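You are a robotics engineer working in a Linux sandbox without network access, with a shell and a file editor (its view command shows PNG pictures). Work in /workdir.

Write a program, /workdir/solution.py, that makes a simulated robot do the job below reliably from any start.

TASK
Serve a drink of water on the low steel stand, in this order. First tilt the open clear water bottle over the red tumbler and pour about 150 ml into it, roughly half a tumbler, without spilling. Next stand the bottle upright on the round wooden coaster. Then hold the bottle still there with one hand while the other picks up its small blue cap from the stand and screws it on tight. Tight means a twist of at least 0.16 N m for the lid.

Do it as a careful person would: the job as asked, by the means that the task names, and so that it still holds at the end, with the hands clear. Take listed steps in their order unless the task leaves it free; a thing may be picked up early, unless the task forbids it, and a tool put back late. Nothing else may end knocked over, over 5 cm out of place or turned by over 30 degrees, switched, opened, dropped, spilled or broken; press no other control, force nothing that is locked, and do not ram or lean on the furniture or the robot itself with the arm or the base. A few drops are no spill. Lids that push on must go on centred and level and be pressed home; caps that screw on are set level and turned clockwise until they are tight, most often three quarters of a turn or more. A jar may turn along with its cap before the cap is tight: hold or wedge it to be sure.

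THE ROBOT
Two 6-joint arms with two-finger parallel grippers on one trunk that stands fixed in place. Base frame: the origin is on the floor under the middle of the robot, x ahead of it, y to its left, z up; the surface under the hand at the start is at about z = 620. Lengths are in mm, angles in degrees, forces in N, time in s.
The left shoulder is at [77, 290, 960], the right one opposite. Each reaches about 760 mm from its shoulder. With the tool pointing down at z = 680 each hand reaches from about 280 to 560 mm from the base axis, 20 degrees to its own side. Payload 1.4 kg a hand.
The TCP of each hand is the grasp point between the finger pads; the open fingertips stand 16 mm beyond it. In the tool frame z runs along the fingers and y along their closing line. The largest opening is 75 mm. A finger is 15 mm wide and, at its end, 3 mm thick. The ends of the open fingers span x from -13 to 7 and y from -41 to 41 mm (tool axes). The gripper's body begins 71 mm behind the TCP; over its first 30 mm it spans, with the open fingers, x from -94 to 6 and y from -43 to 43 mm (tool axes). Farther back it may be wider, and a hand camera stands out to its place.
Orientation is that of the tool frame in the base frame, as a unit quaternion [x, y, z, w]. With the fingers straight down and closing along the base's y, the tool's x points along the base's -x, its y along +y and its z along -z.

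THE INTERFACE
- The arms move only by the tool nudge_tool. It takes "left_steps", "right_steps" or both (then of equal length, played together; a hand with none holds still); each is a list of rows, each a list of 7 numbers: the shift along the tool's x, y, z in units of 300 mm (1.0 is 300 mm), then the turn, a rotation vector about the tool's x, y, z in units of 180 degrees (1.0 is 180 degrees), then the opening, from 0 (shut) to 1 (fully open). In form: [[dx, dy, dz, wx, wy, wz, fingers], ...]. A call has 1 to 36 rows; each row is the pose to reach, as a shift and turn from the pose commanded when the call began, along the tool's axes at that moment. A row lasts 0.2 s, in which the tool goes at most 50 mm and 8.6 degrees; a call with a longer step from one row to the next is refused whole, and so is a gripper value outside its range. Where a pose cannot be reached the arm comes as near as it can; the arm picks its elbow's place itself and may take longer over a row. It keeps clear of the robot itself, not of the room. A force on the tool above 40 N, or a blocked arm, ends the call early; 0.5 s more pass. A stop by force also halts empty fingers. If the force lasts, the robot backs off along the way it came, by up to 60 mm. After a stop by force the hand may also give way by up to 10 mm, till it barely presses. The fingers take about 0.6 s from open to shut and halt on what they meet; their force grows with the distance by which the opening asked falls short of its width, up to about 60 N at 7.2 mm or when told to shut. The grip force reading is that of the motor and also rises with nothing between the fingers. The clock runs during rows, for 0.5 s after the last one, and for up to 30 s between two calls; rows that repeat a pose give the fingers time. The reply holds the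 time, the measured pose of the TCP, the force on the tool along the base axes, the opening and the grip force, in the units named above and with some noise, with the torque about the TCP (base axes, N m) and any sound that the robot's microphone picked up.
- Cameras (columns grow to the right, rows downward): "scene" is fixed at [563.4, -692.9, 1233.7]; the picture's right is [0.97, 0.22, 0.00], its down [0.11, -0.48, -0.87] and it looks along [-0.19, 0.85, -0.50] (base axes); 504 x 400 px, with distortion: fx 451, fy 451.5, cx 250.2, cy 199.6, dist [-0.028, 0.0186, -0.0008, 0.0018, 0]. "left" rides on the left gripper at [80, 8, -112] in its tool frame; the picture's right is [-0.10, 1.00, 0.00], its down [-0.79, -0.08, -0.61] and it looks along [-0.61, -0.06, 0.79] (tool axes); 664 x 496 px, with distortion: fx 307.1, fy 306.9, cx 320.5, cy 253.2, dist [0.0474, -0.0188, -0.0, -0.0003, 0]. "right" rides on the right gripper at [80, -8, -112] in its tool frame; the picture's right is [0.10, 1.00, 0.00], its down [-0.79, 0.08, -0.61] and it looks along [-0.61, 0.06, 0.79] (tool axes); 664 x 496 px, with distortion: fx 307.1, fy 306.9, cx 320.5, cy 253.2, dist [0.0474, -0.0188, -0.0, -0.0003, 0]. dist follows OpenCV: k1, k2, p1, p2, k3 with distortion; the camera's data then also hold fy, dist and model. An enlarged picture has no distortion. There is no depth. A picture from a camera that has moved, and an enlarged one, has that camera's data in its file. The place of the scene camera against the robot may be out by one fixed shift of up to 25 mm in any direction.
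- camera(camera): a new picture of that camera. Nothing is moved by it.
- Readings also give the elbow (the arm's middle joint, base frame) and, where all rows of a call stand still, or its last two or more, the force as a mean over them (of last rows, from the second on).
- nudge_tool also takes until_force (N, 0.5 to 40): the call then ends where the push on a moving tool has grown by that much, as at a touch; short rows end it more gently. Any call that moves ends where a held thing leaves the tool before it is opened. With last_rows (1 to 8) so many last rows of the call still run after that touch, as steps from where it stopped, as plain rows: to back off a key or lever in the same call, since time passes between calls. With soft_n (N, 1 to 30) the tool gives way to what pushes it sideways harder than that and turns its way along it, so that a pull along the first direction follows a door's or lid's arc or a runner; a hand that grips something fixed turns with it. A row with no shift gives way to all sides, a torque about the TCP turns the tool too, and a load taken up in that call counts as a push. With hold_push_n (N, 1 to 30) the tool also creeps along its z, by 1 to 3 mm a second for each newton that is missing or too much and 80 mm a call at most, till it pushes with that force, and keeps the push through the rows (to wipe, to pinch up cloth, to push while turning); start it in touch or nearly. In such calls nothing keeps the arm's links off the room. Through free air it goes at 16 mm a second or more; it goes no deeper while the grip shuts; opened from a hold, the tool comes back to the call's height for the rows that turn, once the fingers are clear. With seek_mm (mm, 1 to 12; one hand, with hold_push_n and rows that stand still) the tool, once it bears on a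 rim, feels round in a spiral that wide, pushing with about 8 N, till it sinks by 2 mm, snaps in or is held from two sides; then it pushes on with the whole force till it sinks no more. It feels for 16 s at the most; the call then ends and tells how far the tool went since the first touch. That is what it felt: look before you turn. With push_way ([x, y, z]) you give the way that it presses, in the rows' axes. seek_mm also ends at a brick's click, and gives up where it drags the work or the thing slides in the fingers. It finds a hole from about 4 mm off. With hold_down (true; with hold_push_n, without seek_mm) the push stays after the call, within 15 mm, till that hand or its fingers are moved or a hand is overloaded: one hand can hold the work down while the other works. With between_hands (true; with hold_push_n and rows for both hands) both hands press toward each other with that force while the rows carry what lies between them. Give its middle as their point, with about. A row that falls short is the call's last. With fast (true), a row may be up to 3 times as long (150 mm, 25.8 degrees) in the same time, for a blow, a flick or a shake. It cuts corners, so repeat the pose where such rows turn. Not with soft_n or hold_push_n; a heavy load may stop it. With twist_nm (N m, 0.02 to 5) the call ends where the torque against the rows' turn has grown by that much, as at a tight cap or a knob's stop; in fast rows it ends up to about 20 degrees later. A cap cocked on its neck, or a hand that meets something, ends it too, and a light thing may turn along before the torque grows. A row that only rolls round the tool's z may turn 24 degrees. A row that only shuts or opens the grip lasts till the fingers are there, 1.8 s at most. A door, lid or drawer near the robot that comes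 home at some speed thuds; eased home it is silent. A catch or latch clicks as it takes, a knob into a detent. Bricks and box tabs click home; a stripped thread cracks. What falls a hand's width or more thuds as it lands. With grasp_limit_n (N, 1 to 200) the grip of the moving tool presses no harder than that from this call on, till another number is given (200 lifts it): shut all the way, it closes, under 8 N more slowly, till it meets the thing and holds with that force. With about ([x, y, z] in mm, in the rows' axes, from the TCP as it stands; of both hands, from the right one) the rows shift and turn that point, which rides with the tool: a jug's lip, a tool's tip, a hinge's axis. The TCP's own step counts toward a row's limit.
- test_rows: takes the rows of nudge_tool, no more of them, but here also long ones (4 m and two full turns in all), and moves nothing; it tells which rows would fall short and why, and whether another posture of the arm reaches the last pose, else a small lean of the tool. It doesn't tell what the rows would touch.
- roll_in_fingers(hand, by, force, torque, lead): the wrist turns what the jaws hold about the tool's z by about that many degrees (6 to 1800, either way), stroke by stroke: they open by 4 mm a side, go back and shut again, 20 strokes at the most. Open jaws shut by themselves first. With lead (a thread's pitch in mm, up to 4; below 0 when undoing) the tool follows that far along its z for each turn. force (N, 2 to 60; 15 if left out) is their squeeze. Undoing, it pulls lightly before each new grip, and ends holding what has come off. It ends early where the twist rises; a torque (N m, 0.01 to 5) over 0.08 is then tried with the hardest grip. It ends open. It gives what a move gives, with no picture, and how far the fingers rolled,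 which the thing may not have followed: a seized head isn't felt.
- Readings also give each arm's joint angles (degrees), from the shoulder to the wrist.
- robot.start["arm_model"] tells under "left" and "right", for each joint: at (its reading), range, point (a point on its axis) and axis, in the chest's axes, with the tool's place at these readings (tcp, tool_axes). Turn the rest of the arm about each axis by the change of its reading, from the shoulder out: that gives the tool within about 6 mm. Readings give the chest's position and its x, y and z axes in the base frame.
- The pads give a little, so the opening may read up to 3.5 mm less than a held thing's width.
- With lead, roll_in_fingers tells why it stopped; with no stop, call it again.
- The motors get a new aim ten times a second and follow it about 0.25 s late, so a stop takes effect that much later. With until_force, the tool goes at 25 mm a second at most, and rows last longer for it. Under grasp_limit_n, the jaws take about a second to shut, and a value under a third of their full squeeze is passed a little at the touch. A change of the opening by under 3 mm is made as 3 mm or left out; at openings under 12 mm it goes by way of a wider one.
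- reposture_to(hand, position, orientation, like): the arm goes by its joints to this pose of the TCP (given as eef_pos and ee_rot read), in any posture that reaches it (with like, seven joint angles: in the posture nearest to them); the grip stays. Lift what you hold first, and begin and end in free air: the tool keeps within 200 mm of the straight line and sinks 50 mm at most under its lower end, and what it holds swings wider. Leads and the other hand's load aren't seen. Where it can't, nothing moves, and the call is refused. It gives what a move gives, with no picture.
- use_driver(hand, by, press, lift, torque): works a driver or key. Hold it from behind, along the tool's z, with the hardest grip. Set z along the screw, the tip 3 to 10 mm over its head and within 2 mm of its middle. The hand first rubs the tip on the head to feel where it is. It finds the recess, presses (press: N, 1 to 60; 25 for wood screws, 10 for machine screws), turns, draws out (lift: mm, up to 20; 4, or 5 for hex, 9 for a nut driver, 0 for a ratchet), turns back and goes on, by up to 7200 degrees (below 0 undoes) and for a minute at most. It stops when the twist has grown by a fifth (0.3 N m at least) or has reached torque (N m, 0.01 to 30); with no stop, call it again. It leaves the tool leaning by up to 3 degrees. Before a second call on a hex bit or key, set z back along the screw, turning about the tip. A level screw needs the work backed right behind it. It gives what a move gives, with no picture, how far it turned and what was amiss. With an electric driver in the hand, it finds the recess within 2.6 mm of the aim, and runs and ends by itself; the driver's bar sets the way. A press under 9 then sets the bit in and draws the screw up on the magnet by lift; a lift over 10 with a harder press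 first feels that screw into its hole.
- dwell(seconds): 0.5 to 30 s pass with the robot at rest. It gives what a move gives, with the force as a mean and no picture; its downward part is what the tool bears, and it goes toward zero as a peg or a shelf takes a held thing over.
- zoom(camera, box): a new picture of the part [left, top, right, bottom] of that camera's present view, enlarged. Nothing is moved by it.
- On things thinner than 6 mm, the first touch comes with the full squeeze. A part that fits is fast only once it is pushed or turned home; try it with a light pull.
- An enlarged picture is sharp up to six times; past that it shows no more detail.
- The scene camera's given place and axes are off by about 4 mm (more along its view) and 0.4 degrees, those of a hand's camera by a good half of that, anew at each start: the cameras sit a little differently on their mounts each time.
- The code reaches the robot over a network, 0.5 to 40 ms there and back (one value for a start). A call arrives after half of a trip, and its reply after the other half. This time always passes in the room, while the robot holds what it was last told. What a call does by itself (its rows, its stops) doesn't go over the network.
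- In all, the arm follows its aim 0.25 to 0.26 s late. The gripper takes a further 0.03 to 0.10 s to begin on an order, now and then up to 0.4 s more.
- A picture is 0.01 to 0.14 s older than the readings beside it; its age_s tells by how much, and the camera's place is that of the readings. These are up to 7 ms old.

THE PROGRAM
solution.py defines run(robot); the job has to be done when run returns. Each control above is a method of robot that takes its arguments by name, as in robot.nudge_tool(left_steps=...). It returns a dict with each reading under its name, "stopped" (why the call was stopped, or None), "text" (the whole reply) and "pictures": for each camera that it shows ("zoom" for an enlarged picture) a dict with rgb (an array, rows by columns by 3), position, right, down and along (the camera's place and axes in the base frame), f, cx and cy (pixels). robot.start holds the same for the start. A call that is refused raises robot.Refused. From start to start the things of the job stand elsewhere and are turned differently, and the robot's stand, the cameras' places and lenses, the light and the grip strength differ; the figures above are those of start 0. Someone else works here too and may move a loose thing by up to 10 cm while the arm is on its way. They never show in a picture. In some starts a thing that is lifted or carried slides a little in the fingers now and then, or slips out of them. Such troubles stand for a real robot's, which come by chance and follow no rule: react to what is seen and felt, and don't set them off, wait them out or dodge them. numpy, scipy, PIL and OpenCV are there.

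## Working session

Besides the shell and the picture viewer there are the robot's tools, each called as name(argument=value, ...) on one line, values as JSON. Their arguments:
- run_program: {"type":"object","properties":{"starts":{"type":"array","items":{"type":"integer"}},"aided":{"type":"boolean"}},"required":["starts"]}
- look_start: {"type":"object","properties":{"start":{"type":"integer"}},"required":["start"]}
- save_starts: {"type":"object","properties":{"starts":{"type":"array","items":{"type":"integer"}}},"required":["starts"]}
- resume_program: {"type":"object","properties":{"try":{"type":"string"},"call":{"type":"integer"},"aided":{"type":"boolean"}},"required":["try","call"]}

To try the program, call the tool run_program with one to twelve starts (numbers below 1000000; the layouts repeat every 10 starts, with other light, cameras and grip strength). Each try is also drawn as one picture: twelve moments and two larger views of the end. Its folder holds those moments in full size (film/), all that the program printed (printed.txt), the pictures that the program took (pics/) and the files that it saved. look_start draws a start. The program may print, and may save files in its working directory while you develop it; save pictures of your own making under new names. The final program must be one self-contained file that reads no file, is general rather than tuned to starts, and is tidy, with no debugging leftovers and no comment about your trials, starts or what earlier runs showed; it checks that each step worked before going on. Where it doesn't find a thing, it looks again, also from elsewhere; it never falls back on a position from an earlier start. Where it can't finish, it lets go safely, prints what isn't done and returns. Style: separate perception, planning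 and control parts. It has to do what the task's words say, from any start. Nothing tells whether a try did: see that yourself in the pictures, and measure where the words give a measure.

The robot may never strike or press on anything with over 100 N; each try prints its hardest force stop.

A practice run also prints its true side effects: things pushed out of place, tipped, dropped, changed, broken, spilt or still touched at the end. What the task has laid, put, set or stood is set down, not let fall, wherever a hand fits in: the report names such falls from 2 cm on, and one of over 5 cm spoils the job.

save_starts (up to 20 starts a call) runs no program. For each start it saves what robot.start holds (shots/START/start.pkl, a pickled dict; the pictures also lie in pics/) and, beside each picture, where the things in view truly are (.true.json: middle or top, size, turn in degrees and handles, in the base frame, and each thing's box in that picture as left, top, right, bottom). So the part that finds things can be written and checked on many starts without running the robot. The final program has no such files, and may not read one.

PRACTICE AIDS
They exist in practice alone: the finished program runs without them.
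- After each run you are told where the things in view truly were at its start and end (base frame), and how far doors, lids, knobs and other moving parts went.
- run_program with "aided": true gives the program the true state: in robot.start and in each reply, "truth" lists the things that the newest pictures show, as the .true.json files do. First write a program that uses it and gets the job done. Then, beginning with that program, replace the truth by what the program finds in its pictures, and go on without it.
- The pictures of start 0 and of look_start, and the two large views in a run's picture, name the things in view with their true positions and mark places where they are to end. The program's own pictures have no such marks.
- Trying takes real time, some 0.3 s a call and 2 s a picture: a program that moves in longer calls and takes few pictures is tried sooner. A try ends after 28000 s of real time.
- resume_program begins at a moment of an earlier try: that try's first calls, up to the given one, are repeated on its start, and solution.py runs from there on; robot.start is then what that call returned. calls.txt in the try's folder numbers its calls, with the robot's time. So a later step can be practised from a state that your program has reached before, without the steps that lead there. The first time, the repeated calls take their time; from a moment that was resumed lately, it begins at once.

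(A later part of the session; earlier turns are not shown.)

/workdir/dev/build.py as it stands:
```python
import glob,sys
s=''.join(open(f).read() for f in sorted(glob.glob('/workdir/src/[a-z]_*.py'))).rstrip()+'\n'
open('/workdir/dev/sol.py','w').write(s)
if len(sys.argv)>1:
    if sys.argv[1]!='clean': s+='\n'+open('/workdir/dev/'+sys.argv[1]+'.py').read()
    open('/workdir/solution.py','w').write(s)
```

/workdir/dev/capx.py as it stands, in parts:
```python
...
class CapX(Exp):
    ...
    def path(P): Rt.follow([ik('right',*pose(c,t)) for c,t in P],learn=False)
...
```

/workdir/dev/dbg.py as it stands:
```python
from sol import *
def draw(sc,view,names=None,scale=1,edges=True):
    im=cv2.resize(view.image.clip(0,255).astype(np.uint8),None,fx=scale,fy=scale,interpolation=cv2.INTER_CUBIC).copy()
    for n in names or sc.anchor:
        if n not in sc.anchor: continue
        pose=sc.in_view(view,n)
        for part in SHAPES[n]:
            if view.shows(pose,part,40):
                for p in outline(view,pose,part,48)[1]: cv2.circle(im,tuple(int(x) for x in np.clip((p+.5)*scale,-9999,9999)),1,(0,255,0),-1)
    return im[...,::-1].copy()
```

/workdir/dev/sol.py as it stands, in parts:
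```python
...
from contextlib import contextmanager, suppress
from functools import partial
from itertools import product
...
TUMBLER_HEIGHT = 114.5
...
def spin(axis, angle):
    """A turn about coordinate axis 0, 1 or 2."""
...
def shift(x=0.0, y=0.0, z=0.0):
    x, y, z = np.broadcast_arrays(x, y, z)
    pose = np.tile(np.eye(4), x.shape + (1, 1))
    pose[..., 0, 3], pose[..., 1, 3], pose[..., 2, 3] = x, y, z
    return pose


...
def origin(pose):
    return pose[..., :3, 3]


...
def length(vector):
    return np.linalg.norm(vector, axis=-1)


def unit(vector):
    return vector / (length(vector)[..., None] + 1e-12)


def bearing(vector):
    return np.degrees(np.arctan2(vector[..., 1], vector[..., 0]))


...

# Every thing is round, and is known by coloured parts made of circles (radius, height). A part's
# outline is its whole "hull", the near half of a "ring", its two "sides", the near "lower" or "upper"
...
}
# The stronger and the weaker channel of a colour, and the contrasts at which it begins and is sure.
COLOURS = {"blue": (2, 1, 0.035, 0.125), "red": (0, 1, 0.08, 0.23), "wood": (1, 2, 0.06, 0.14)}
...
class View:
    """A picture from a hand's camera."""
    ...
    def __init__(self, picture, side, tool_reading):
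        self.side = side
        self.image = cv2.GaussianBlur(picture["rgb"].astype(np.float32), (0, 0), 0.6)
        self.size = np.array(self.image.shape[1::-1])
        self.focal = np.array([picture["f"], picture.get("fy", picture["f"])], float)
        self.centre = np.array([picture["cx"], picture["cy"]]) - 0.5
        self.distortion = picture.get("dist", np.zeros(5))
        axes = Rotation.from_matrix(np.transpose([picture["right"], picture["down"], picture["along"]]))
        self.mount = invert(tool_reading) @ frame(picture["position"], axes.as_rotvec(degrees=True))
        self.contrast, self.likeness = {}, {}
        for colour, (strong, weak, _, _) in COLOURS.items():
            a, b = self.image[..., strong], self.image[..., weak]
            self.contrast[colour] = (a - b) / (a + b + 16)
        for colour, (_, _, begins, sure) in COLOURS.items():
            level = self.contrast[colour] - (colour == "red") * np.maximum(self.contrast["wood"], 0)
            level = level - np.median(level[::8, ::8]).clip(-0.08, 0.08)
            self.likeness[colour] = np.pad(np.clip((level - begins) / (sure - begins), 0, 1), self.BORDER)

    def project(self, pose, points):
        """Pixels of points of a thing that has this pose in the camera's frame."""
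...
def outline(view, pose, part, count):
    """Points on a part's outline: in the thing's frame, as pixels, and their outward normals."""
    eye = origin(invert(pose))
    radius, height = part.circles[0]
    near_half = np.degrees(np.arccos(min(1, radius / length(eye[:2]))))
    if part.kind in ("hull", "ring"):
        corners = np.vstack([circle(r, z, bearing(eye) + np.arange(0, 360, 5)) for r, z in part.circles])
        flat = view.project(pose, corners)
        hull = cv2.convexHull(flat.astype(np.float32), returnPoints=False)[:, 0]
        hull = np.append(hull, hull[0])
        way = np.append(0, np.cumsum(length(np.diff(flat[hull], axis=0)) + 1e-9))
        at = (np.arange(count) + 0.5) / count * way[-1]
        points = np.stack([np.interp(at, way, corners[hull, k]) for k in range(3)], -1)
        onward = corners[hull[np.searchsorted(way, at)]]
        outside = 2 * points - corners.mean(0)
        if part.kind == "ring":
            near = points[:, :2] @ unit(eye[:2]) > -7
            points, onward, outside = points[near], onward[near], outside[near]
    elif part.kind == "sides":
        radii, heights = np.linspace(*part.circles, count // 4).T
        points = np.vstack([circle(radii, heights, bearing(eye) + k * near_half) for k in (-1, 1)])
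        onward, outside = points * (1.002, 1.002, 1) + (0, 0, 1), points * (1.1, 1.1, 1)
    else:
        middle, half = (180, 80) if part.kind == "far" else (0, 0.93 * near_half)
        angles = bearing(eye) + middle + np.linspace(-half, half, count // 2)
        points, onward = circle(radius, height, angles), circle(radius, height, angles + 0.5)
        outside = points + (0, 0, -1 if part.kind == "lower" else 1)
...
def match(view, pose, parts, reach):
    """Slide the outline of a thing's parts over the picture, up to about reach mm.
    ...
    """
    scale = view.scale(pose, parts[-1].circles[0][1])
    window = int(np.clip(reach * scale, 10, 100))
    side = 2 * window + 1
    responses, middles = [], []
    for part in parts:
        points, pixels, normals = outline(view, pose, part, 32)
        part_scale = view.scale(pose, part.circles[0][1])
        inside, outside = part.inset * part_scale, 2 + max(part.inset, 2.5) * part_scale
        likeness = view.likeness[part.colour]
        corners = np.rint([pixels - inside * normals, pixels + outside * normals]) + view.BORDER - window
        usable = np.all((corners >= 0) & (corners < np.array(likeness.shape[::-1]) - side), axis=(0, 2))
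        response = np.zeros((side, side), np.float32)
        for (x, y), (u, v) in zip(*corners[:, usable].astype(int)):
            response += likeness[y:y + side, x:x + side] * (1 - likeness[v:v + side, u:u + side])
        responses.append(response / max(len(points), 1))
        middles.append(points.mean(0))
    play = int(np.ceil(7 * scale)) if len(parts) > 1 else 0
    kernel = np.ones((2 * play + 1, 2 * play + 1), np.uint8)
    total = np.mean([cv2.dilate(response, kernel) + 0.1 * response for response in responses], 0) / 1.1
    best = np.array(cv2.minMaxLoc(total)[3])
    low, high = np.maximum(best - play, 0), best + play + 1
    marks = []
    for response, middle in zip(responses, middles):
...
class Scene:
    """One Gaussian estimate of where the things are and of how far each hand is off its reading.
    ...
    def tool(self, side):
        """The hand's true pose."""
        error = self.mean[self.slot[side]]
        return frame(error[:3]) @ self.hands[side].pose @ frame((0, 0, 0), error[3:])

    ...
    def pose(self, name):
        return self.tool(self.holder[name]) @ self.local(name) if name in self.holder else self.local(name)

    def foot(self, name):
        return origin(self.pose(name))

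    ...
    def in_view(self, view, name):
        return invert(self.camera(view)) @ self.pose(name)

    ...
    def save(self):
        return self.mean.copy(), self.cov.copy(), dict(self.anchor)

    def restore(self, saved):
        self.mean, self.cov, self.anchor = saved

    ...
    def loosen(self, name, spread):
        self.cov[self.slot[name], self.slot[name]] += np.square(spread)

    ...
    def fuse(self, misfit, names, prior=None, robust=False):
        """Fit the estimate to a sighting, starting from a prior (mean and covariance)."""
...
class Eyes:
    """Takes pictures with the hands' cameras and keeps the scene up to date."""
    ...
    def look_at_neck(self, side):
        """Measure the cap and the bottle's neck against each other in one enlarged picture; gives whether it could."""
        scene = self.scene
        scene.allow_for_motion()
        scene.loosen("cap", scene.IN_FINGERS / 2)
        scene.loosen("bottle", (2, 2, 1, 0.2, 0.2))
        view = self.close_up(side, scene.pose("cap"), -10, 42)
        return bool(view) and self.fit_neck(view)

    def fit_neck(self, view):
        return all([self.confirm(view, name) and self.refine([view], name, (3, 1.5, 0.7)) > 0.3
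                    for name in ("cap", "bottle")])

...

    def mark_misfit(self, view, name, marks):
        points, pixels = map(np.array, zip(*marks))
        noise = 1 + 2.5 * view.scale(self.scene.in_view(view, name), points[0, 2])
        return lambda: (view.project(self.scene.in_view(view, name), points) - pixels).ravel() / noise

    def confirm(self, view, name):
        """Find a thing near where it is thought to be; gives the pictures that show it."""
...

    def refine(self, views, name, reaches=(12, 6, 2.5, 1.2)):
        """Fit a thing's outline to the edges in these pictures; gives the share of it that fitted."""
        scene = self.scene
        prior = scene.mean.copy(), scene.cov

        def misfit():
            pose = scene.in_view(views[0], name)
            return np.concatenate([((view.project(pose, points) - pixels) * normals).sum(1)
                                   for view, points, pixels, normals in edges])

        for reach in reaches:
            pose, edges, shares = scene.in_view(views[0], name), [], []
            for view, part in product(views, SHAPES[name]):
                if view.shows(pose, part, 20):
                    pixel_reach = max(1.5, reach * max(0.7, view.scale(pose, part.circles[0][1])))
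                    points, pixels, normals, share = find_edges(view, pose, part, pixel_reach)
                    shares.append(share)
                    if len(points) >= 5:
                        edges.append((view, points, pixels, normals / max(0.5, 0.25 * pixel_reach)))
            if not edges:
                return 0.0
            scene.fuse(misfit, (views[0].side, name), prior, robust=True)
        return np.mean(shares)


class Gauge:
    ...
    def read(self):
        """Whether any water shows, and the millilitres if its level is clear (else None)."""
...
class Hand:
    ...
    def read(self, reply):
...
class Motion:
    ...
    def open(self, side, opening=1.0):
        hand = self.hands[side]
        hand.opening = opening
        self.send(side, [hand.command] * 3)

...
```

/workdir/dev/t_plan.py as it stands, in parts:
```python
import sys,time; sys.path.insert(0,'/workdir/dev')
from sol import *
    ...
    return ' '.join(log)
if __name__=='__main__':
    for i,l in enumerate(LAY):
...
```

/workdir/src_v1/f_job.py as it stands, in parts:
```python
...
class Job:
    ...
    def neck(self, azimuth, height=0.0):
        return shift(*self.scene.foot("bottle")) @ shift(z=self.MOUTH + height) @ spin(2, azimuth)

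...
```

run_program(starts=[1,3,5,7,8,12,14,16,19,20], aided=true)

```text
start 1: the program ran to its end; ended at 275 s after 257 calls; force stops 0; side effects: none; picture: runs/032_start1/film.png
truly, at the start (base frame, mm): water bottle middle [665.0, 140.0, 726.0], turned 143.0 degrees; tumbler middle [604.0, 41.0, 678.0], turned -93.0 degrees; coaster middle [453.0, -114.0, 622.0], turned 15.0 degrees; lid middle [564.0, -120.0, 626.0], turned 0.0 degrees
truly, at the end (base frame, mm): water bottle middle [448.0, -112.0, 731.0], turned 76.0 degrees; tumbler middle [604.0, 41.0, 678.0], turned -93.0 degrees; coaster middle [450.0, -114.0, 622.0], turned 15.0 degrees; lid middle [448.0, -112.0, 835.0], turned 112.0 degrees
The tumbler holds about 155 ml.
Done: the water is poured, and the bottle stands on the coaster with its cap tight.

start 3: the program ran to its end; ended at 254 s after 251 calls; force stops 0; side effects: water bottle/cap is still touched; picture: runs/032_start3/film.png
truly, at the start (base frame, mm): water bottle middle [516.0, 154.0, 726.0], turned 179.0 degrees; tumbler middle [701.0, 43.0, 678.0], turned 167.0 degrees; coaster middle [422.0, -67.0, 622.0], turned -86.0 degrees; lid middle [609.0, -120.0, 626.0], turned 0.0 degrees
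truly, at the end (base frame, mm): water bottle middle [433.0, -54.0, 760.0], turned 137.0 degrees; tumbler middle [708.0, 42.0, 678.0], turned 166.0 degrees; coaster middle [421.0, -67.0, 622.0], turned -86.0 degrees; lid middle [444.0, -44.0, 864.0], turned -31.0 degrees
The tumbler holds about 157 ml.
Trying again: the cap is not straight on the neck.
Trying again: the cap does not go on the neck.
Trying again: there is no room to screw the cap on.
Trying again: there is no room to screw the cap on.
Stopped: there is no room to screw the cap on. Not done: screwing the cap on, taking the hands away.

start 5: the program ran to its end; ended at 172 s after 155 calls; force stops 0; side effects: none; picture: runs/032_start5/film.png
truly, at the start (base frame, mm): water bottle middle [489.0, 311.0, 726.0], turned -123.0 degrees; tumbler middle [747.0, 146.0, 678.0], turned 66.0 degrees; coaster middle [490.0, 110.0, 622.0], turned -76.0 degrees
truly, at the end (base frame, mm): water bottle middle [495.0, 111.0, 731.0], turned 97.0 degrees; tumbler middle [747.0, 146.0, 678.0], turned 66.0 degrees; coaster middle [489.0, 110.0, 622.0], turned -76.0 degrees; lid middle [410.0, 186.0, 626.0], turned 177.0 degrees
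The tumbler holds about 150 ml.
Trying again: the right arm was stopped: stopped in row 13 (right hand): the held thing left the tool; the commanded pose is now the measured one.
Trying again: there is no room to pick up the cap.
Trying again: there is no room to pick up the cap.
Trying again: there is no room to pick up the cap.
Stopped: there is no room to pick up the cap. Not done: screwing the cap on, taking the hands away.

start 7: the program ran to its end; ended at 33 s after 35 calls; force stops 0; side effects: none; picture: runs/032_start7/film.png
truly, at the start (base frame, mm): water bottle middle [554.0, 206.0, 726.0], turned -1.0 degrees; tumbler middle [731.0, 185.0, 678.0], turned 133.0 degrees; coaster middle [606.0, 47.0, 622.0], turned 55.0 degrees
truly, at the end (base frame, mm): water bottle middle [549.0, 206.0, 726.0], turned -2.0 degrees; tumbler middle [731.0, 185.0, 678.0], turned 133.0 degrees; coaster middle [606.0, 47.0, 622.0], turned 55.0 degrees; lid middle [550.0, -82.0, 626.0], turned 0.0 degrees
Stopped: a pose is out of the left arm's reach. Not done: pouring the water, standing the bottle on the coaster, screwing the cap on, taking the hands away.

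start 8: the program ran to its end; ended at 417 s after 317 calls; force stops 0; side effects: none; picture: runs/032_start8/film.png
truly, at the start (base frame, mm): water bottle middle [393.0, 237.0, 726.0], turned -14.0 degrees; tumbler middle [430.0, 133.0, 678.0], turned -18.0 degrees; coaster middle [383.0, -23.0, 622.0], turned 170.0 degrees; lid middle [443.0, -170.0, 626.0], turned 0.0 degrees
truly, at the end (base frame, mm): water bottle middle [381.0, -18.0, 731.0], turned -127.0 degrees; tumbler middle [430.0, 133.0, 678.0], turned -18.0 degrees; coaster middle [390.0, -17.0, 622.0], turned 171.0 degrees; lid middle [444.0, -171.0, 626.0], turned 5.0 degrees
The tumbler holds about 147 ml.
Trying again: the cap is not straight on the neck.
Trying again: the cap is not straight on the neck.
Trying again: the cap is not straight on the neck.
Trying again: the cap is not straight on the neck.
Stopped: the cap does not go on the neck. Not done: screwing the cap on, taking the hands away.

start 12: the program ran to its end; ended at 371 s after 301 calls; force stops 0; side effects: none; picture: runs/032_start12/film.png
truly, at the start (base frame, mm): water bottle middle [607.0, 301.0, 726.0], turned -9.0 degrees; tumbler middle [671.0, 116.0, 678.0], turned -64.0 degrees; coaster middle [502.0, 140.0, 622.0], turned 167.0 degrees; lid middle [550.0, -85.0, 626.0], turned 0.0 degrees
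truly, at the end (base frame, mm): water bottle middle [483.0, 132.0, 731.0], turned -74.0 degrees; tumbler middle [671.0, 116.0, 678.0], turned -64.0 degrees; coaster middle [500.0, 139.0, 622.0], turned 166.0 degrees; lid middle [537.0, -95.0, 626.0], turned 5.0 degrees
The tumbler holds about 146 ml.
Trying again: the cap is not straight on the neck.
Trying again: the cap is not straight on the neck.
Trying again: the cap is not straight on the neck.
Trying again: the cap is not straight on the neck.
Stopped: the cap is not straight on the neck. Not done: screwing the cap on, taking the hands away.

start 14: the program ran to its end; ended at 297 s after 288 calls; force stops 0; side effects: water bottle tipped; picture: runs/032_start14/film.png
truly, at the start (base frame, mm): water bottle middle [623.0, 301.0, 726.0], turned -1.0 degrees; tumbler middle [610.0, 56.0, 678.0], turned 94.0 degrees; coaster middle [531.0, -70.0, 622.0], turned 23.0 degrees
truly, at the end (base frame, mm): water bottle middle [679.0, -206.0, 652.0], turned 22.0 degrees; tumbler middle [610.0, 56.0, 678.0], turned 94.0 degrees; coaster middle [530.0, -71.0, 622.0], turned 23.0 degrees; lid middle [718.0, -304.0, 652.0], turned 22.0 degrees
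The tumbler holds about 147 ml.
Trying again: the cap is not straight on the neck.
Trying again: the cap is not straight on the neck.
Trying again: a pose is out of the right arm's reach.
Trying again: the right arm was stopped: stopped in row 3 (right hand): the arm was blocked; the commanded pose is now the measured one.
Stopped: there is no room to screw the cap on. Not done: screwing the cap on, taking the hands away.

start 16: the program ran to its end; ended at 312 s after 301 calls; force stops 0; side effects: none; picture: runs/032_start16/film.png
truly, at the start (base frame, mm): water bottle middle [681.0, 161.0, 726.0], turned -70.0 degrees; tumbler middle [656.0, 59.0, 678.0], turned -169.0 degrees; coaster middle [557.0, -75.0, 622.0], turned -157.0 degrees
truly, at the end (base frame, mm): water bottle middle [534.0, -85.0, 731.0], turned -137.0 degrees; tumbler middle [656.0, 59.0, 678.0], turned -169.0 degrees; coaster middle [556.0, -77.0, 622.0], turned -157.0 degrees; lid middle [534.0, -85.0, 838.0], turned 27.0 degrees
Trying again: the left arm was stopped: stopped in row 3 (left hand): the arm was blocked; the commanded pose is now the measured one.
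The tumbler holds about 144 ml.
Trying again: the right arm did not follow.
Trying again: a pose is out of the right arm's reach.
Trying again: the cap is not straight on the neck.
Trying again: the cap does not go on the neck.
Stopped: the right arm was stopped: stopped in row 1 (right hand): the arm was blocked; the commanded pose is now the measured one. Not done: screwing the cap on, taking the hands away.

start 19: the program ran to its end; ended at 273 s after 232 calls; force stops 0; side effects: water bottle tipped; spilled 263 ml or g; something was spilt; picture: runs/032_start19/film.png
truly, at the start (base frame, mm): water bottle middle [564.0, 117.0, 726.0], turned -1.0 degrees; tumbler middle [650.0, 216.0, 678.0], turned -44.0 degrees; coaster middle [442.0, -10.0, 622.0], turned 31.0 degrees; lid middle [550.0, -105.0, 626.0], turned 0.0 degrees
truly, at the end (base frame, mm): water bottle middle [577.0, -50.0, 652.0], turned 127.0 degrees; tumbler middle [650.0, 216.0, 678.0], turned -44.0 degrees; coaster middle [442.0, -10.0, 622.0], turned 31.0 degrees; lid middle [552.0, -127.0, 626.0], turned 2.0 degrees
Trying again: a pose is out of the left arm's reach.
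Trying again: a pose is out of the left arm's reach.
Trying again: the bottle gives no more water.
Trying again: the bottle gives no more water.
Stopped: the bottle gives no more water. Not done: pouring the water, standing the bottle on the coaster, screwing the cap on, taking the hands away.

start 20: the program ran to its end; ended at 287 s after 283 calls; force stops 0; side effects: water bottle/cap is still touched; picture: runs/032_start20/film.png
truly, at the start (base frame, mm): water bottle middle [407.0, 92.0, 726.0], turned -17.0 degrees; tumbler middle [622.0, 100.0, 678.0], turned -149.0 degrees; coaster middle [440.0, -56.0, 622.0], turned -19.0 degrees; lid middle [500.0, -220.0, 626.0], turned 0.0 degrees
truly, at the end (base frame, mm): water bottle middle [427.0, -59.0, 742.0], turned -48.0 degrees; tumbler middle [622.0, 100.0, 678.0], turned -149.0 degrees; coaster middle [438.0, -56.0, 622.0], turned -19.0 degrees; lid middle [431.0, -46.0, 845.0], turned 167.0 degrees
The tumbler holds about 147 ml.
Trying again: the cap is not straight on the neck.
Trying again: the cap does not go on the neck.
Trying again: there is no room to screw the cap on.
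Trying again: there is no room to screw the cap on.
Stopped: there is no room to screw the cap on. Not done: screwing the cap on, taking the hands away.
```

```bash
cd /workdir && for s in 1 3 8 12 14 20; do echo == $s; grep -A200 "screw the cap on" runs/032_start$s/log.txt | grep -v "look#\|shut\|plan" | cut -c1-110 | sed 's/  */ /g' | head -17 | tr '\n' ';'; echo; done
```

```text
== 1
 174 neck True [-2. 2.4 -6.7] 0.29; 179 stroke [0.04 0.10 0.08 0.13 0.04] [0.7 0.1 1.1]; 179 neck True [ 0.3 2.9 -7.2] 0.64; 186 regrip True [-1.5 -4.2 -1. ]; 187 regrip True [0.2 0. 0. ]; 195 stroke [0.01 0.06 0.12 0.11 0.10] [-0.6 0.5 0.1]; 195 neck True [ 0.5 3.1 -7.7] 1.19; 201 regrip True [-0.7 -1.5 -1.3]; 202 regrip True [-0.8 -0.3 0. ]; 210 stroke [0.05 0.06 0.10 0.07 0.13] [-0.3 0.9 0.3]; 210 neck True [ 0.5 3.2 -8.2] 1.72; 216 regrip True [-2.2 -2.3 -0.8]; 218 regrip True [ 1.3 -1.1 -0.3]; 226 stroke [0.04 0.09 0.13 0.06 0.09] [0.6 0.3 0.5]; 226 neck True [ 0.3 1.7 -8.4] 0.72; 232 regrip True [-1. -1.5 -3.3]; 233 regrip True [-0.9 -0.6 0.4];
== 3
 181 neck True [-0.9 1.8 -6.1] 0.86; 187 stroke [0.01 0.07 0.10 0.13 0.13] [-1.9 2.3 6. ]; 187 neck True [-1.3 -1.5 -5.1] 0.57; 193 regrip True [ 2.2 -2.7 -8.3]; 194 regrip True [ 0. 1.4 -0. ]; 202 stroke [0.05 0.05 0.08 0.14 0.14] [-1.5 1.6 5. ]; 202 neck True [-2. -2.1 -5.5] 0.76; 209 regrip True [ 0. -0.8 -6. ]; 210 regrip True [1.2 0.3 2.4]; 211 regrip True [0.7 0.8 0.7]; 219 stroke [0.05 0.09 0.09 0.11 0.09] [-0.5 1.5 5. ]; 219 neck True [-3.1 -4. -5.6] 1.66; 220 TROUBLE the cap is not straight on the neck; 228 NECK MISSED; 228 NECK MISSED; 232 NECK MISSED; 232 NECK MISSED;
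== 8
 175 neck True [-0.4 0.4 -5.1] 1.12; 181 stroke [0.09 0.09 0.07 0.06 0.11] [-8. 3.5 4.8]; 181 neck True [-1.8 -3.9 -3.4] 1.98; 183 TROUBLE the cap is not straight on the neck; 206 neck True [-0.7 -0.1 -5.3] 1.51; 212 stroke [0.07 0.05 0.09 0.09 0.15] [-7.3 5. 4.7]; 212 neck True [-2.2 -4. -3.4] 2.35; 213 TROUBLE the cap is not straight on the neck; 236 neck True [-0.9 -1.2 -5.5] 1.45; 242 stroke [0.09 0.10 0.09 0.03 0.16] [-7.4 3.2 3.3]; 242 neck True [-2.1 -5.4 -3.9] 1.77; 243 TROUBLE the cap is not straight on the neck; 266 neck True [-0.8 -3.4 -5.4] 1.20; 272 stroke [0.07 0.11 0.12 0.02 0.09] [-7.5 2.7 2.7]; 272 neck True [-2.2 -7.3 -3.9] 1.81; 274 TROUBLE the cap is not straight on the neck; 295 neck True [1. 0.5 1.8] 0.09;
== 12
 163 neck True [ 1.7 1. -3.4] 0.33; 183 neck True [ 1.5 1.3 -3.9] 0.15; 203 neck True [ 2.1 0.9 -4.6] 0.54; 209 stroke [0.01 0.06 0.07 0.09 0.11] [-3.9 -6.7 -0.3]; 209 neck True [ 1.7 -7.5 -4.2] 1.49; 210 TROUBLE the cap is not straight on the neck; 233 neck True [ 1.4 -0.2 -4.7] 0.69; 239 stroke [0.08 0.12 0.09 0.07 0.09] [-3.9 -6.3 -0.3]; 239 neck True [ 1. -8. -4.4] 1.55; 240 TROUBLE the cap is not straight on the neck; 262 neck True [ 4.4 0.6 -5.3] 0.61; 280 neck True [ 2.4 1.5 -5. ] 0.33; 286 stroke [0.10 0.12 0.08 0.06 0.09] [-0.9 -3.4 -1.3]; 286 neck True [ 6.4 -2.4 -5.9] 0.34; 288 TROUBLE the cap is not straight on the neck; 310 neck True [ 3.1 0. -5.7] 0.85; 316 stroke [0.06 0.06 0.07 0.09 0.06] [-3.7 -4.4 -1.5];
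== 14
 178 neck True [ 0.6 -1.4 -4.8] 0.76; 183 stroke [0.06 0.08 0.07 0.08 0.10] [-1.1 0.2 -6. ]; 183 neck True [ 2.8 2.4 -7.8] 1.93; 189 regrip True [-1.4 1.5 4.1]; 190 regrip True [0.9 0.4 1. ]; 198 stroke [0.05 0.15 0.14 0.11 0.12] [-0.2 -0.1 -6.7]; 198 neck True [ 2.4 1.6 -22.1] 1.15; 203 NECK MISSED; 203 regrip False [-0.2 1.4 12.2]; 205 regrip True [-0.3 -0.7 1.9]; 206 regrip True [-0.5 -0.4 -0.7]; 214 stroke [0.08 0.09 0.13 0.13 0.13] [-0.2 0.1 -6.4]; 214 neck True [ 3. 1.7 -14.7] 0.89; 219 regrip True [ 1.8 -0.2 10.8]; 221 regrip True [1.1 0.3 0.9]; 229 stroke [0.08 0.07 0.07 0.05 0.09] [ 1.1 -1.1 -5.8]; 229 neck True [ 3.6 2.3 -15.2] 0.77;
== 20
 168 neck True [ 0.7 -1.8 -4.4] 1.37; 174 stroke [0.05 0.11 0.05 0.08 0.15] [ 1.8 2.2 -1.1]; 174 neck True [-0.9 -0.8 -5.6] 0.94; 179 regrip True [-2.5 -2.7 -0.3]; 181 regrip True [-0.7 0.1 -0.8]; 189 stroke [0.07 0.06 0.10 0.12 0.07] [ 1.6 1.6 -1.4]; 189 neck True [-0.9 -0.5 -6.3] 0.55; 196 regrip True [-2.3 -4.1 0.4]; 198 regrip True [-0.9 -0.8 -1.4]; 206 stroke [0.07 0.07 0.09 0.08 0.09] [ 0.3 2.1 -1.6]; 206 neck True [-1.2 -1.1 -6.9] 0.86; 212 regrip True [-4.3 -3.8 0.1]; 214 regrip True [ 1.7 0.4 -1.4]; 215 regrip True [-0.7 -0.6 -0.7]; 224 stroke [0.03 0.09 0.08 0.09 0.08] [ 1.8 0.7 -1. ]; 224 neck True [-1.6 -2.3 -7.1] 0.45; 229 regrip True [-1.1 -2.8 0.6];
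```

```bash
cd /workdir && cat > dev/nk.py <<'E'
import sys,pickle,glob; sys.path.insert(0,'/workdir/dev')
from sol import *
from dbg import draw
np.set_printoptions(precision=1,suppress=True,linewidth=200)
def mkview(d):
    v=View(dict(rgb=d['rgb'],f=d['focal'][0],fy=d['focal'][1],cx=d['centre'][0]+.5,cy=d['centre'][1]+.5,dist=d['distortion'],right=[1,0,0],down=[0,1,0],along=[0,0,1],position=[0,0,0]),d['side'],np.eye(4)); v.mount=d['mount']; return v
class H:
    def __init__(s,p): s.pose=p; s.joints=np.zeros(6)
def load(f):
    d=pickle.load(open(f,'rb')); sc=Scene({k:H(p) for k,p in d['poses'].items()})
    sc.mean,sc.cov,sc.anchor,sc.holder=d['mean'],d['cov'],d['anchor'],d['holder']
    return d,sc,mkview(d['view'])
def sheet(ims,out,cols=5,w=332):
    h=int(w*ims[0].shape[0]/ims[0].shape[1]); rows=-(-len(ims)//cols); M=np.zeros((h*rows,w*cols,3),np.uint8)
    for i,im in enumerate(ims): M[i//cols*h:(i//cols+1)*h,i%cols*w:(i%cols+1)*w]=cv2.resize(im,(w,h),interpolation=cv2.INTER_AREA)
    cv2.imwrite(out,M)
def label(im,t,y=30): cv2.putText(im,t,(5,y),0,0.9,(0,255,255),2); return im
if __name__=='__main__':
    ims=[]
    for f in sys.argv[1:]:
        d,sc,v=load(f); ok=Eyes(None,sc).fit_neck(v)
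        ims.append(label(draw(sc,v,['cap','bottle']),f[9:].replace('neck_','')[:-4]+' %d'%ok))
    sheet(ims,'/tmp/m1.png',4,415)
E
for s in 3 8 12 14 20; do ls runs/032_start$s/neck* | sed 's/.*_//;s/.pkl//' | tr '\n' ' '; echo; done; python3 dev/nk.py $(ls runs/032_start3/neck* | sed -n '3p;4p;11p;12p') $(ls runs/032_start8/neck* | sed -n '2p;3p;4p;12p') $(ls runs/032_start12/neck* | sed -n '2p;3p;9p;10p') $(ls runs/032_start14/neck* | sed -n '3p;4p;6p;7p')
```

```text
163 167 172 178 182 185 192 197 199 202 209 215 219 220 224 225 229 230 234 235 239 240 244 
152 155 160 166 171 175 181 187 192 196 202 208 213 217 223 229 234 238 243 245 249 255 257 261 266 268 271 277 279 283 289 291 295 301 
150 154 160 162 166 172 174 178 184 190 195 199 205 211 216 220 225 227 229 235 241 246 250 256 262 267 271 277 283 
162 166 171 177 181 183 190 194 197 199 206 210 213 220 226 230 236 242 246 250 251 255 256 260 261 265 266 269 273 274 278 279 
150 153 159 165 169 172 179 183 186 193 198 201 204 211 215 218 221 228 233 236 241 247 251 252 256 257 261 262 266 267 271 272 276 
```

View /tmp/m1.png

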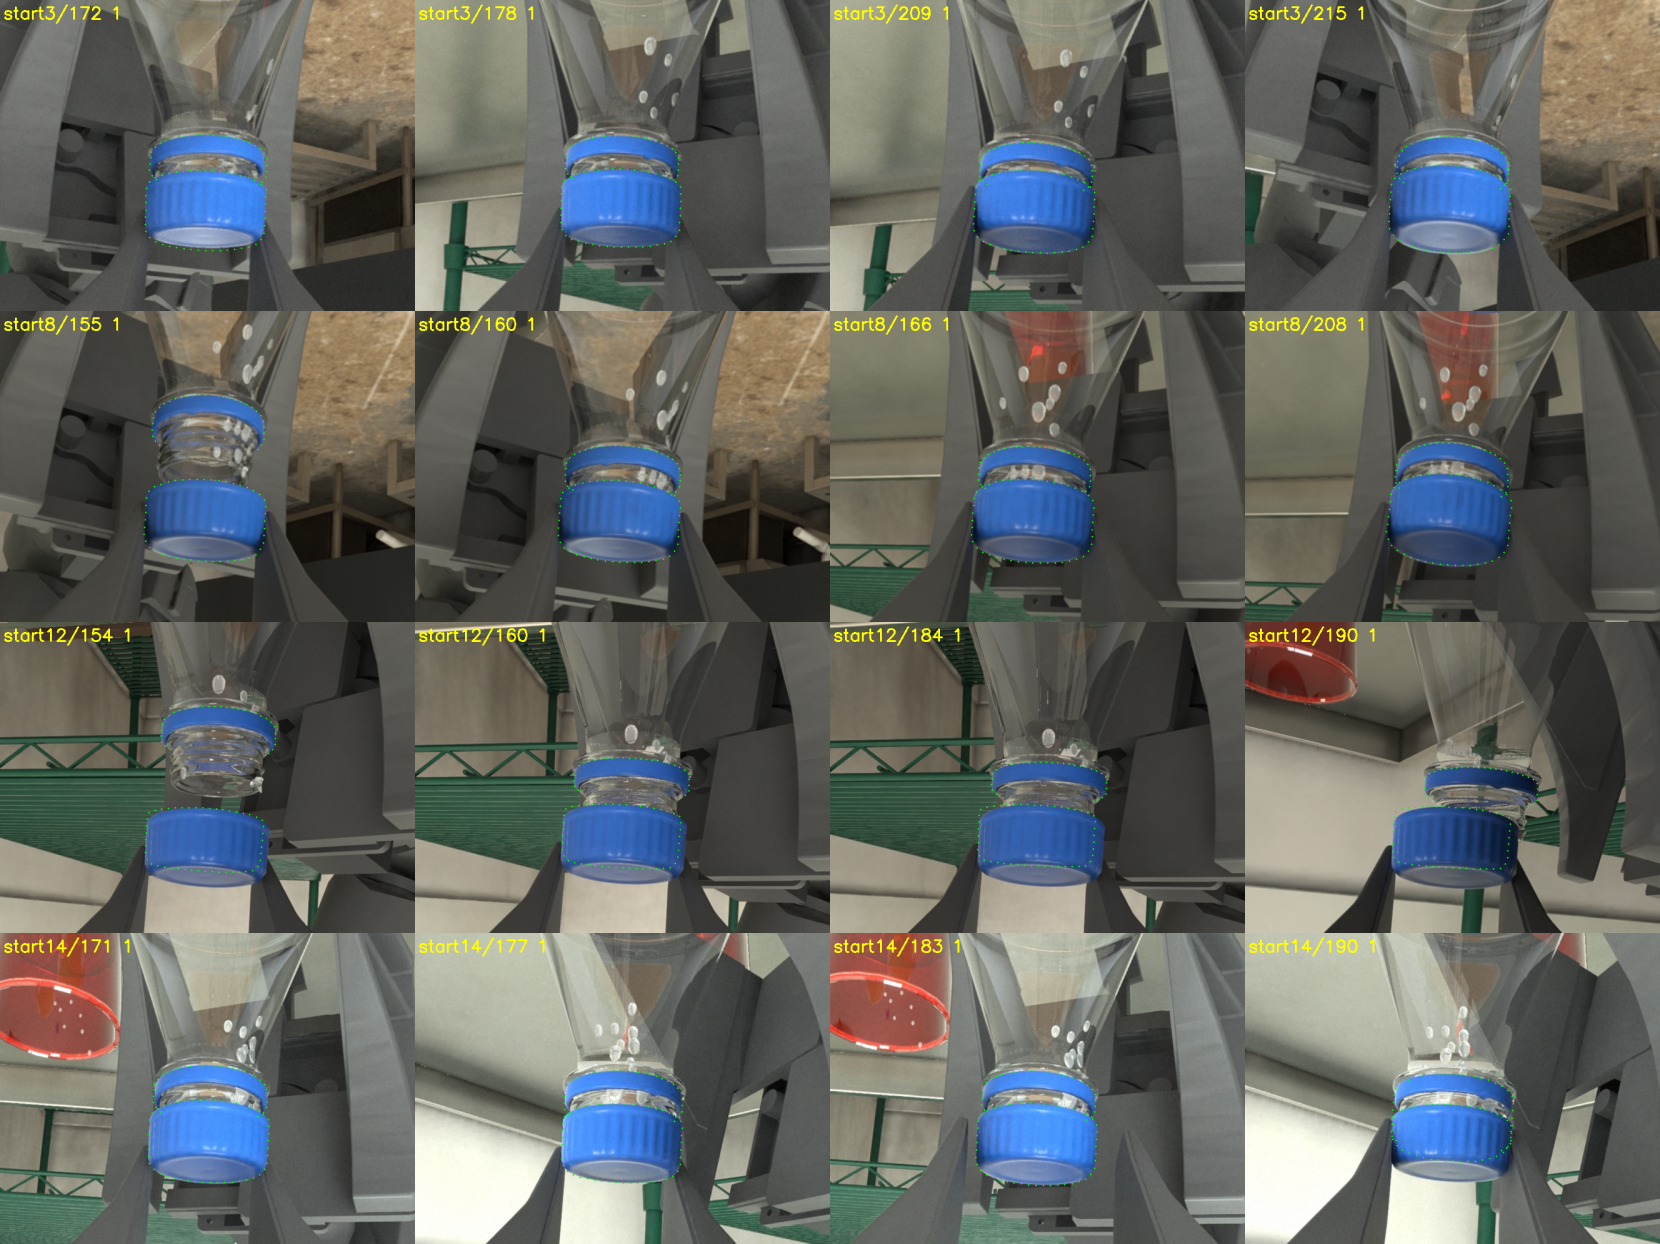

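```bash
cd /workdir && grep -B8 -A2 "screw the cap on" runs/032_start12/log.txt | head -12 | cut -c1-140; python3 - <<'E'
def sub(f,a,b):
    s=open(f).read(); assert s.count(a)>=1,(f,a); open(f,'w').write(s.replace(a,b))
B='src/b_perception.py'
s=open(B).read()
i=s.index('# Every thing is round'); j=s.index('# The stronger and the weaker')
s=s[:i]+'''# Every thing is round, and is known by coloured parts made of circles (radius, height). A part's outline
# is its whole "hull", the hull's "wall" without the top, the near half of a "ring", its two "sides", the near
# "lower" or "upper" edge of a band, or a "far" rim. Its colour shows at each of the insets (mm inside the
# outline) and not at the outset, and drops across the outline by at least contrast.
Part = namedtuple("Part", "kind colour circles insets outset contrast")
CAP = [(15.75, 0.3), (15.5, 11.2), (14.5, 12.8)]
RING = [(15.2, 196.2), (15.3, 199.9)]
SHAPES = {
    "tumbler": [Part("lower", "red", [(27.8, -0.5)], [3.0], 3.0, 0.1),
                Part("far", "red", [(35.4, TUMBLER_HEIGHT)], [3.0], 3.0, 0.1),
                Part("sides", "red", [(26.6, 12.0), (32.6, 105.0)], [4.0], 4.0, 0.06)],
    "coaster": [Part("hull", "wood", [(47.6, 0.0), (47.7, 4.5)], [7.0], 7.0, 0.06)],
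    "cap": [Part("hull", "blue", CAP, [2.4], 2.5, 0.08)],
    "bottle": [Part("ring", "blue", RING, [1.2], 2.5, 0.05),
               Part("lower", "blue", [(32.3, 62.2)], [1.2], 2.5, 0.05),
               Part("upper", "blue", [(32.2, 111.1)], [1.2], 2.5, 0.05)],
}
# From close by, where only a thin gap parts the cap from the ring on the bottle's neck.
AT_NECK = {"cap": [Part("wall", "blue", CAP, [1.3, 4.6], 0.8, 0.06)],
           "bottle": [Part("ring", "blue", RING, [1.0], 0.6, 0.05)]}
'''+s[j:]
open(B,'w').write(s)
sub(B,'if part.kind in ("hull", "ring"):','if part.kind in ("hull", "wall", "ring"):')
sub(B,'''        if part.kind == "ring":
            near = points[:, :2] @ unit(eye[:2]) > -7
            points, onward, outside = points[near], onward[near], outside[near]
''','''        if part.kind != "hull":
            kept = points[:, :2] @ unit(eye[:2]) > -7 if part.kind == "ring" else points[:, 2] < part.circles[1][1]
            points, onward, outside = points[kept], onward[kept], outside[kept]
''')
sub(B,'''        inside, outside = part.inset * part_scale, 2 + max(part.inset, 2.5) * part_scale
        likeness = view.likeness[part.colour]
        corners = np.rint([pixels - inside * normals, pixels + outside * normals]) + view.BORDER - window
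        usable = np.all((corners >= 0) & (corners < np.array(likeness.shape[::-1]) - side), axis=(0, 2))
        response = np.zeros((side, side), np.float32)
        for (x, y), (u, v) in zip(*corners[:, usable].astype(int)):
            response += likeness[y:y + side, x:x + side] * (1 - likeness[v:v + side, u:u + side])
''','''        steps = np.append(2 + part.outset * part_scale, -np.multiply(part.insets, part_scale))
        likeness = view.likeness[part.colour]
        corners = np.rint(pixels[:, None] + steps[:, None] * normals[:, None]).astype(int) + view.BORDER - window
        usable = np.all((corners >= 0) & (corners < np.array(likeness.shape[::-1]) - side), axis=(1, 2))
        response = np.zeros((side, side), np.float32)
        for probes in corners[usable]:
            outside, *inside = (likeness[y:y + side, x:x + side] for x, y in probes)
            response += (1 - outside) * reduce(np.multiply, inside)
''')
sub('src/a_base.py','from functools import partial','from functools import partial, reduce')
sub(B,'''        scene.loosen("cap", scene.IN_FINGERS / 2)
        scene.loosen("bottle", (2, 2, 1, 0.2, 0.2))
''','')
sub(B,'''        return all([self.confirm(view, name) and self.refine([view], name, (3, 1.5, 0.7)) > 0.3
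                    for name in ("cap", "bottle")])''','''        scene, before = self.scene, self.scene.save()
        for name, spread in (("cap", (6, 3, 3, 1.5, 1.5)), ("bottle", (5, 5, 3, 0.2, 0.2))):
            scene.loosen(name, spread)
            score, marks = match(view, scene.in_view(view, name), AT_NECK[name], 17)
            if score > 0.5:
                scene.fuse(self.mark_misfit(view, name, marks, 0.3), (view.side, name))
            share = self.refine([view], name, AT_NECK, (2, 2, 1.2, 0.7))
            self.dbg = getattr(self, "dbg", []) + [score, share]
            if score <= 0.5 or share < 0.6:
                scene.restore(before)
                return False
        return True''')
sub(B,'''    def mark_misfit(self, view, name, marks):
        points, pixels = map(np.array, zip(*marks))
        noise = 1 + 2.5 *''','''    def mark_misfit(self, view, name, marks, within=2.5):
        points, pixels = map(np.array, zip(*marks))
        noise = 1 + within *''')
sub(B,'def refine(self, views, name, reaches=(12, 6, 2.5, 1.2)):','def refine(self, views, name, shapes=SHAPES, reaches=(12, 6, 2.5, 1.2)):')
sub(B,'product(views, SHAPES[name])','product(views, shapes[name])')
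E
python3 dev/build.py; cat > dev/t_neck.py <<'E'
from nk import *
import sol
def one(f):
    d,sc,v=load(f); e=Eyes(None,sc); ok=e.fit_neck(v)
    t=d['truth']; off=sc.foot('cap')-origin(sc.pose('bottle')@shift(z=210.3))
    tr=np.array(t['cap']['centre'])-t['bottle']['centre']-(0,0,110.1)
    R=spin(2,-bearing(sc.tool('right')[:3,2]))[:3,:3]
    return ok,R@off,R@tr,t['bottle']['tilt'],e.dbg,sc,v
if __name__=='__main__':
    from multiprocessing import Pool
    def g(f): return one(f)[:5]
    for run in sys.argv[1:]:
        fs=sorted(glob.glob(run+'/neck*')); res=[g(f) for f in fs]
        if not fs: continue
        E=np.array([r[1]-r[2] for r in res if r[0] and r[3]<2]); 
        print(run[5:],len(fs),'miss',[f[-7:-4] for f,r in zip(fs,res) if not r[0]],'err med',np.median(E,0),'sd',E.std(0),'bad',[(f[-7:-4],str(r[1]-r[2])) for f,r in zip(fs,res) if r[0] and r[3]<2 and length(r[1]-r[2]-np.median(E,0))>3.5][:5])
E
python3 dev/t_neck.py runs/032_start{1,3,8,12,14,16,20}
```

```text
  115 stood [-5.8 -2.2  4.3]
  115   look#120 l bot[10  7  0] miss: [11.4  9.4 -1.2  0.2  1.1  1.1]
  119 shut left 58.80
  123 plan pick up the cap [24 2] 
  125   look#129 r coa[ 3  0 -1] tum[ 0 -3  0] bot[ 6  4 -1] cap[2 1 0] miss: [-0.7 -2.3  1.6  1.1  1.5  0.9]
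  129   look#134 r coa[ 4 -1  0] tum[ 2 -1  0] bot[4 2 0] cap[3 4 0] miss: [-0.9 -4.7  0.2  1.2  1.3  1. ]
  136 shut right 30.50
  138   look#144 r cap[ 6  5 -2]1/9 miss: [-0.9 -4.6  0.2  1.2  1.3  1. ]
  138 plan screw the cap on [30] arm15
  144   look#149 r bot[5 2 0] cap[ 5  8 -5]9/1 miss:coa,tum [ 0.8 -3.3 -7.6  1.3  1.2  0.5]
  163 neck True [ 1.7  1.  -3.4] 0.33
  183 neck True [ 1.5  1.3 -3.9] 0.15
032_start1 19 miss [] err med [ 2.9 -0.8 -3.3] sd [2.  0.6 3.8] bad [('160', '[-3.3 -2.7 -0.5]'), ('164', '[-2.6 -2.3 -0.8]'), ('181', '[  4.   -0.7 -12.3]'), ('209', '[  3.1  -0.7 -10.6]'), ('219', '[ 3.2 -0.7 -9.1]')]
032_start3 23 miss ['224', '230', '234', '235', '239', '240', '244'] err med [-1.  -0.3 -1.1] sd [1.8 0.6 2. ] bad [('163', '[ 3.9  1.5 -1.6]'), ('209', '[ 0.6 -1.  -7.6]')]
032_start8 34 miss ['223', '229'] err med [ 0.3  0.1 -1. ] sd [2.2 0.6 1.1] bad [('166', '[-5.8  0.2  2.2]'), ('187', '[-7.6  0.1  2.6]'), ('208', '[-4.8  0.   1.2]')]
032_start12 29 miss ['195', '205', '216', '225', '246', '250', '267'] err med [ 8.4  1.  -5.7] sd [5.4 1.2 5.4] bad [('150', '[-0.1  1.6 -3.9]'), ('154', '[ 0.4  1.2 -4.5]'), ('160', '[ 0.6  0.4 -3.1]'), ('162', '[ 0.1  0.4 -4.2]'), ('166', '[ 0.8  1.1 -3.9]')]
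032_start14 32 miss ['242', '246', '250', '256', '265', '266', '269', '273', '274', '278', '279'] err med [-1.6  0.2 -0.7] sd [4.3 1.1 2.8] bad [('177', '[ 2.2  0.3 -1.9]'), ('190', '[ 3.6  0.5 -3.2]'), ('206', '[ 4.   1.2 -2.4]'), ('220', '[ 2.9  0.3 -9.4]'), ('226', '[-6.2  2.2 -6.4]')]
032_start16 26 miss ['291', '292'] err med [-1.9  0.2 -1.5] sd [1.7 0.5 0.5] bad [('260', '[-5.5 -0.1 -1.2]')]
032_start20 33 miss ['256', '257', '261', '266', '267', '271', '272', '276'] err med [-1.9 -0.3 -6.1] sd [2.6 0.5 3.7] bad [('150', '[-1.1 -0.2 -1.8]'), ('153', '[-2.6 -0.1 -1.3]'), ('159', '[-2.6 -0.4 -0. ]'), ('165', '[-2.2 -0.  -0.8]'), ('169', '[-1.9 -0.5 -0.7]')]
```

```bash
cd /workdir && sed -i 's/def draw(sc,view,names=None,scale=1,edges=True):/def draw(sc,view,names=None,scale=1,SHAPES=SHAPES):/' dev/dbg.py && cat > dev/v_neck.py <<'E'
from t_neck import *
ims=[]
for a in sys.argv[1:]:
    s,n=a.split('/'); f=glob.glob('/workdir/runs/*%s/neck_%s.pkl'%(s if '_' in s else '032_start'+s,n))[0]
    ok,off,tr,tilt,dbg,sc,v=one(f); im=draw(sc,v,['cap','bottle'],2,AT_NECK)
    c=(v.project(sc.in_view(v,'cap'),[(0,0,0)])[0]*2).astype(int); im=np.pad(im,((300,300),(300,300),(0,0)))[c[1]+60:c[1]+520,c[0]+40:c[0]+560].copy()
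    label(im,a+' %d '%ok+' '.join('%.1f'%x for x in dbg),25); label(im,str(off)+str(np.rint(tr).astype(int)),450); ims.append(im)
sheet(ims,'/tmp/m1.png',4,400)
E
python3 dev/v_neck.py 1/160 1/181 1/209 3/163 8/166 8/187 12/154 12/160 14/177 14/220 20/165 16/260
```

```text
(no output)
```

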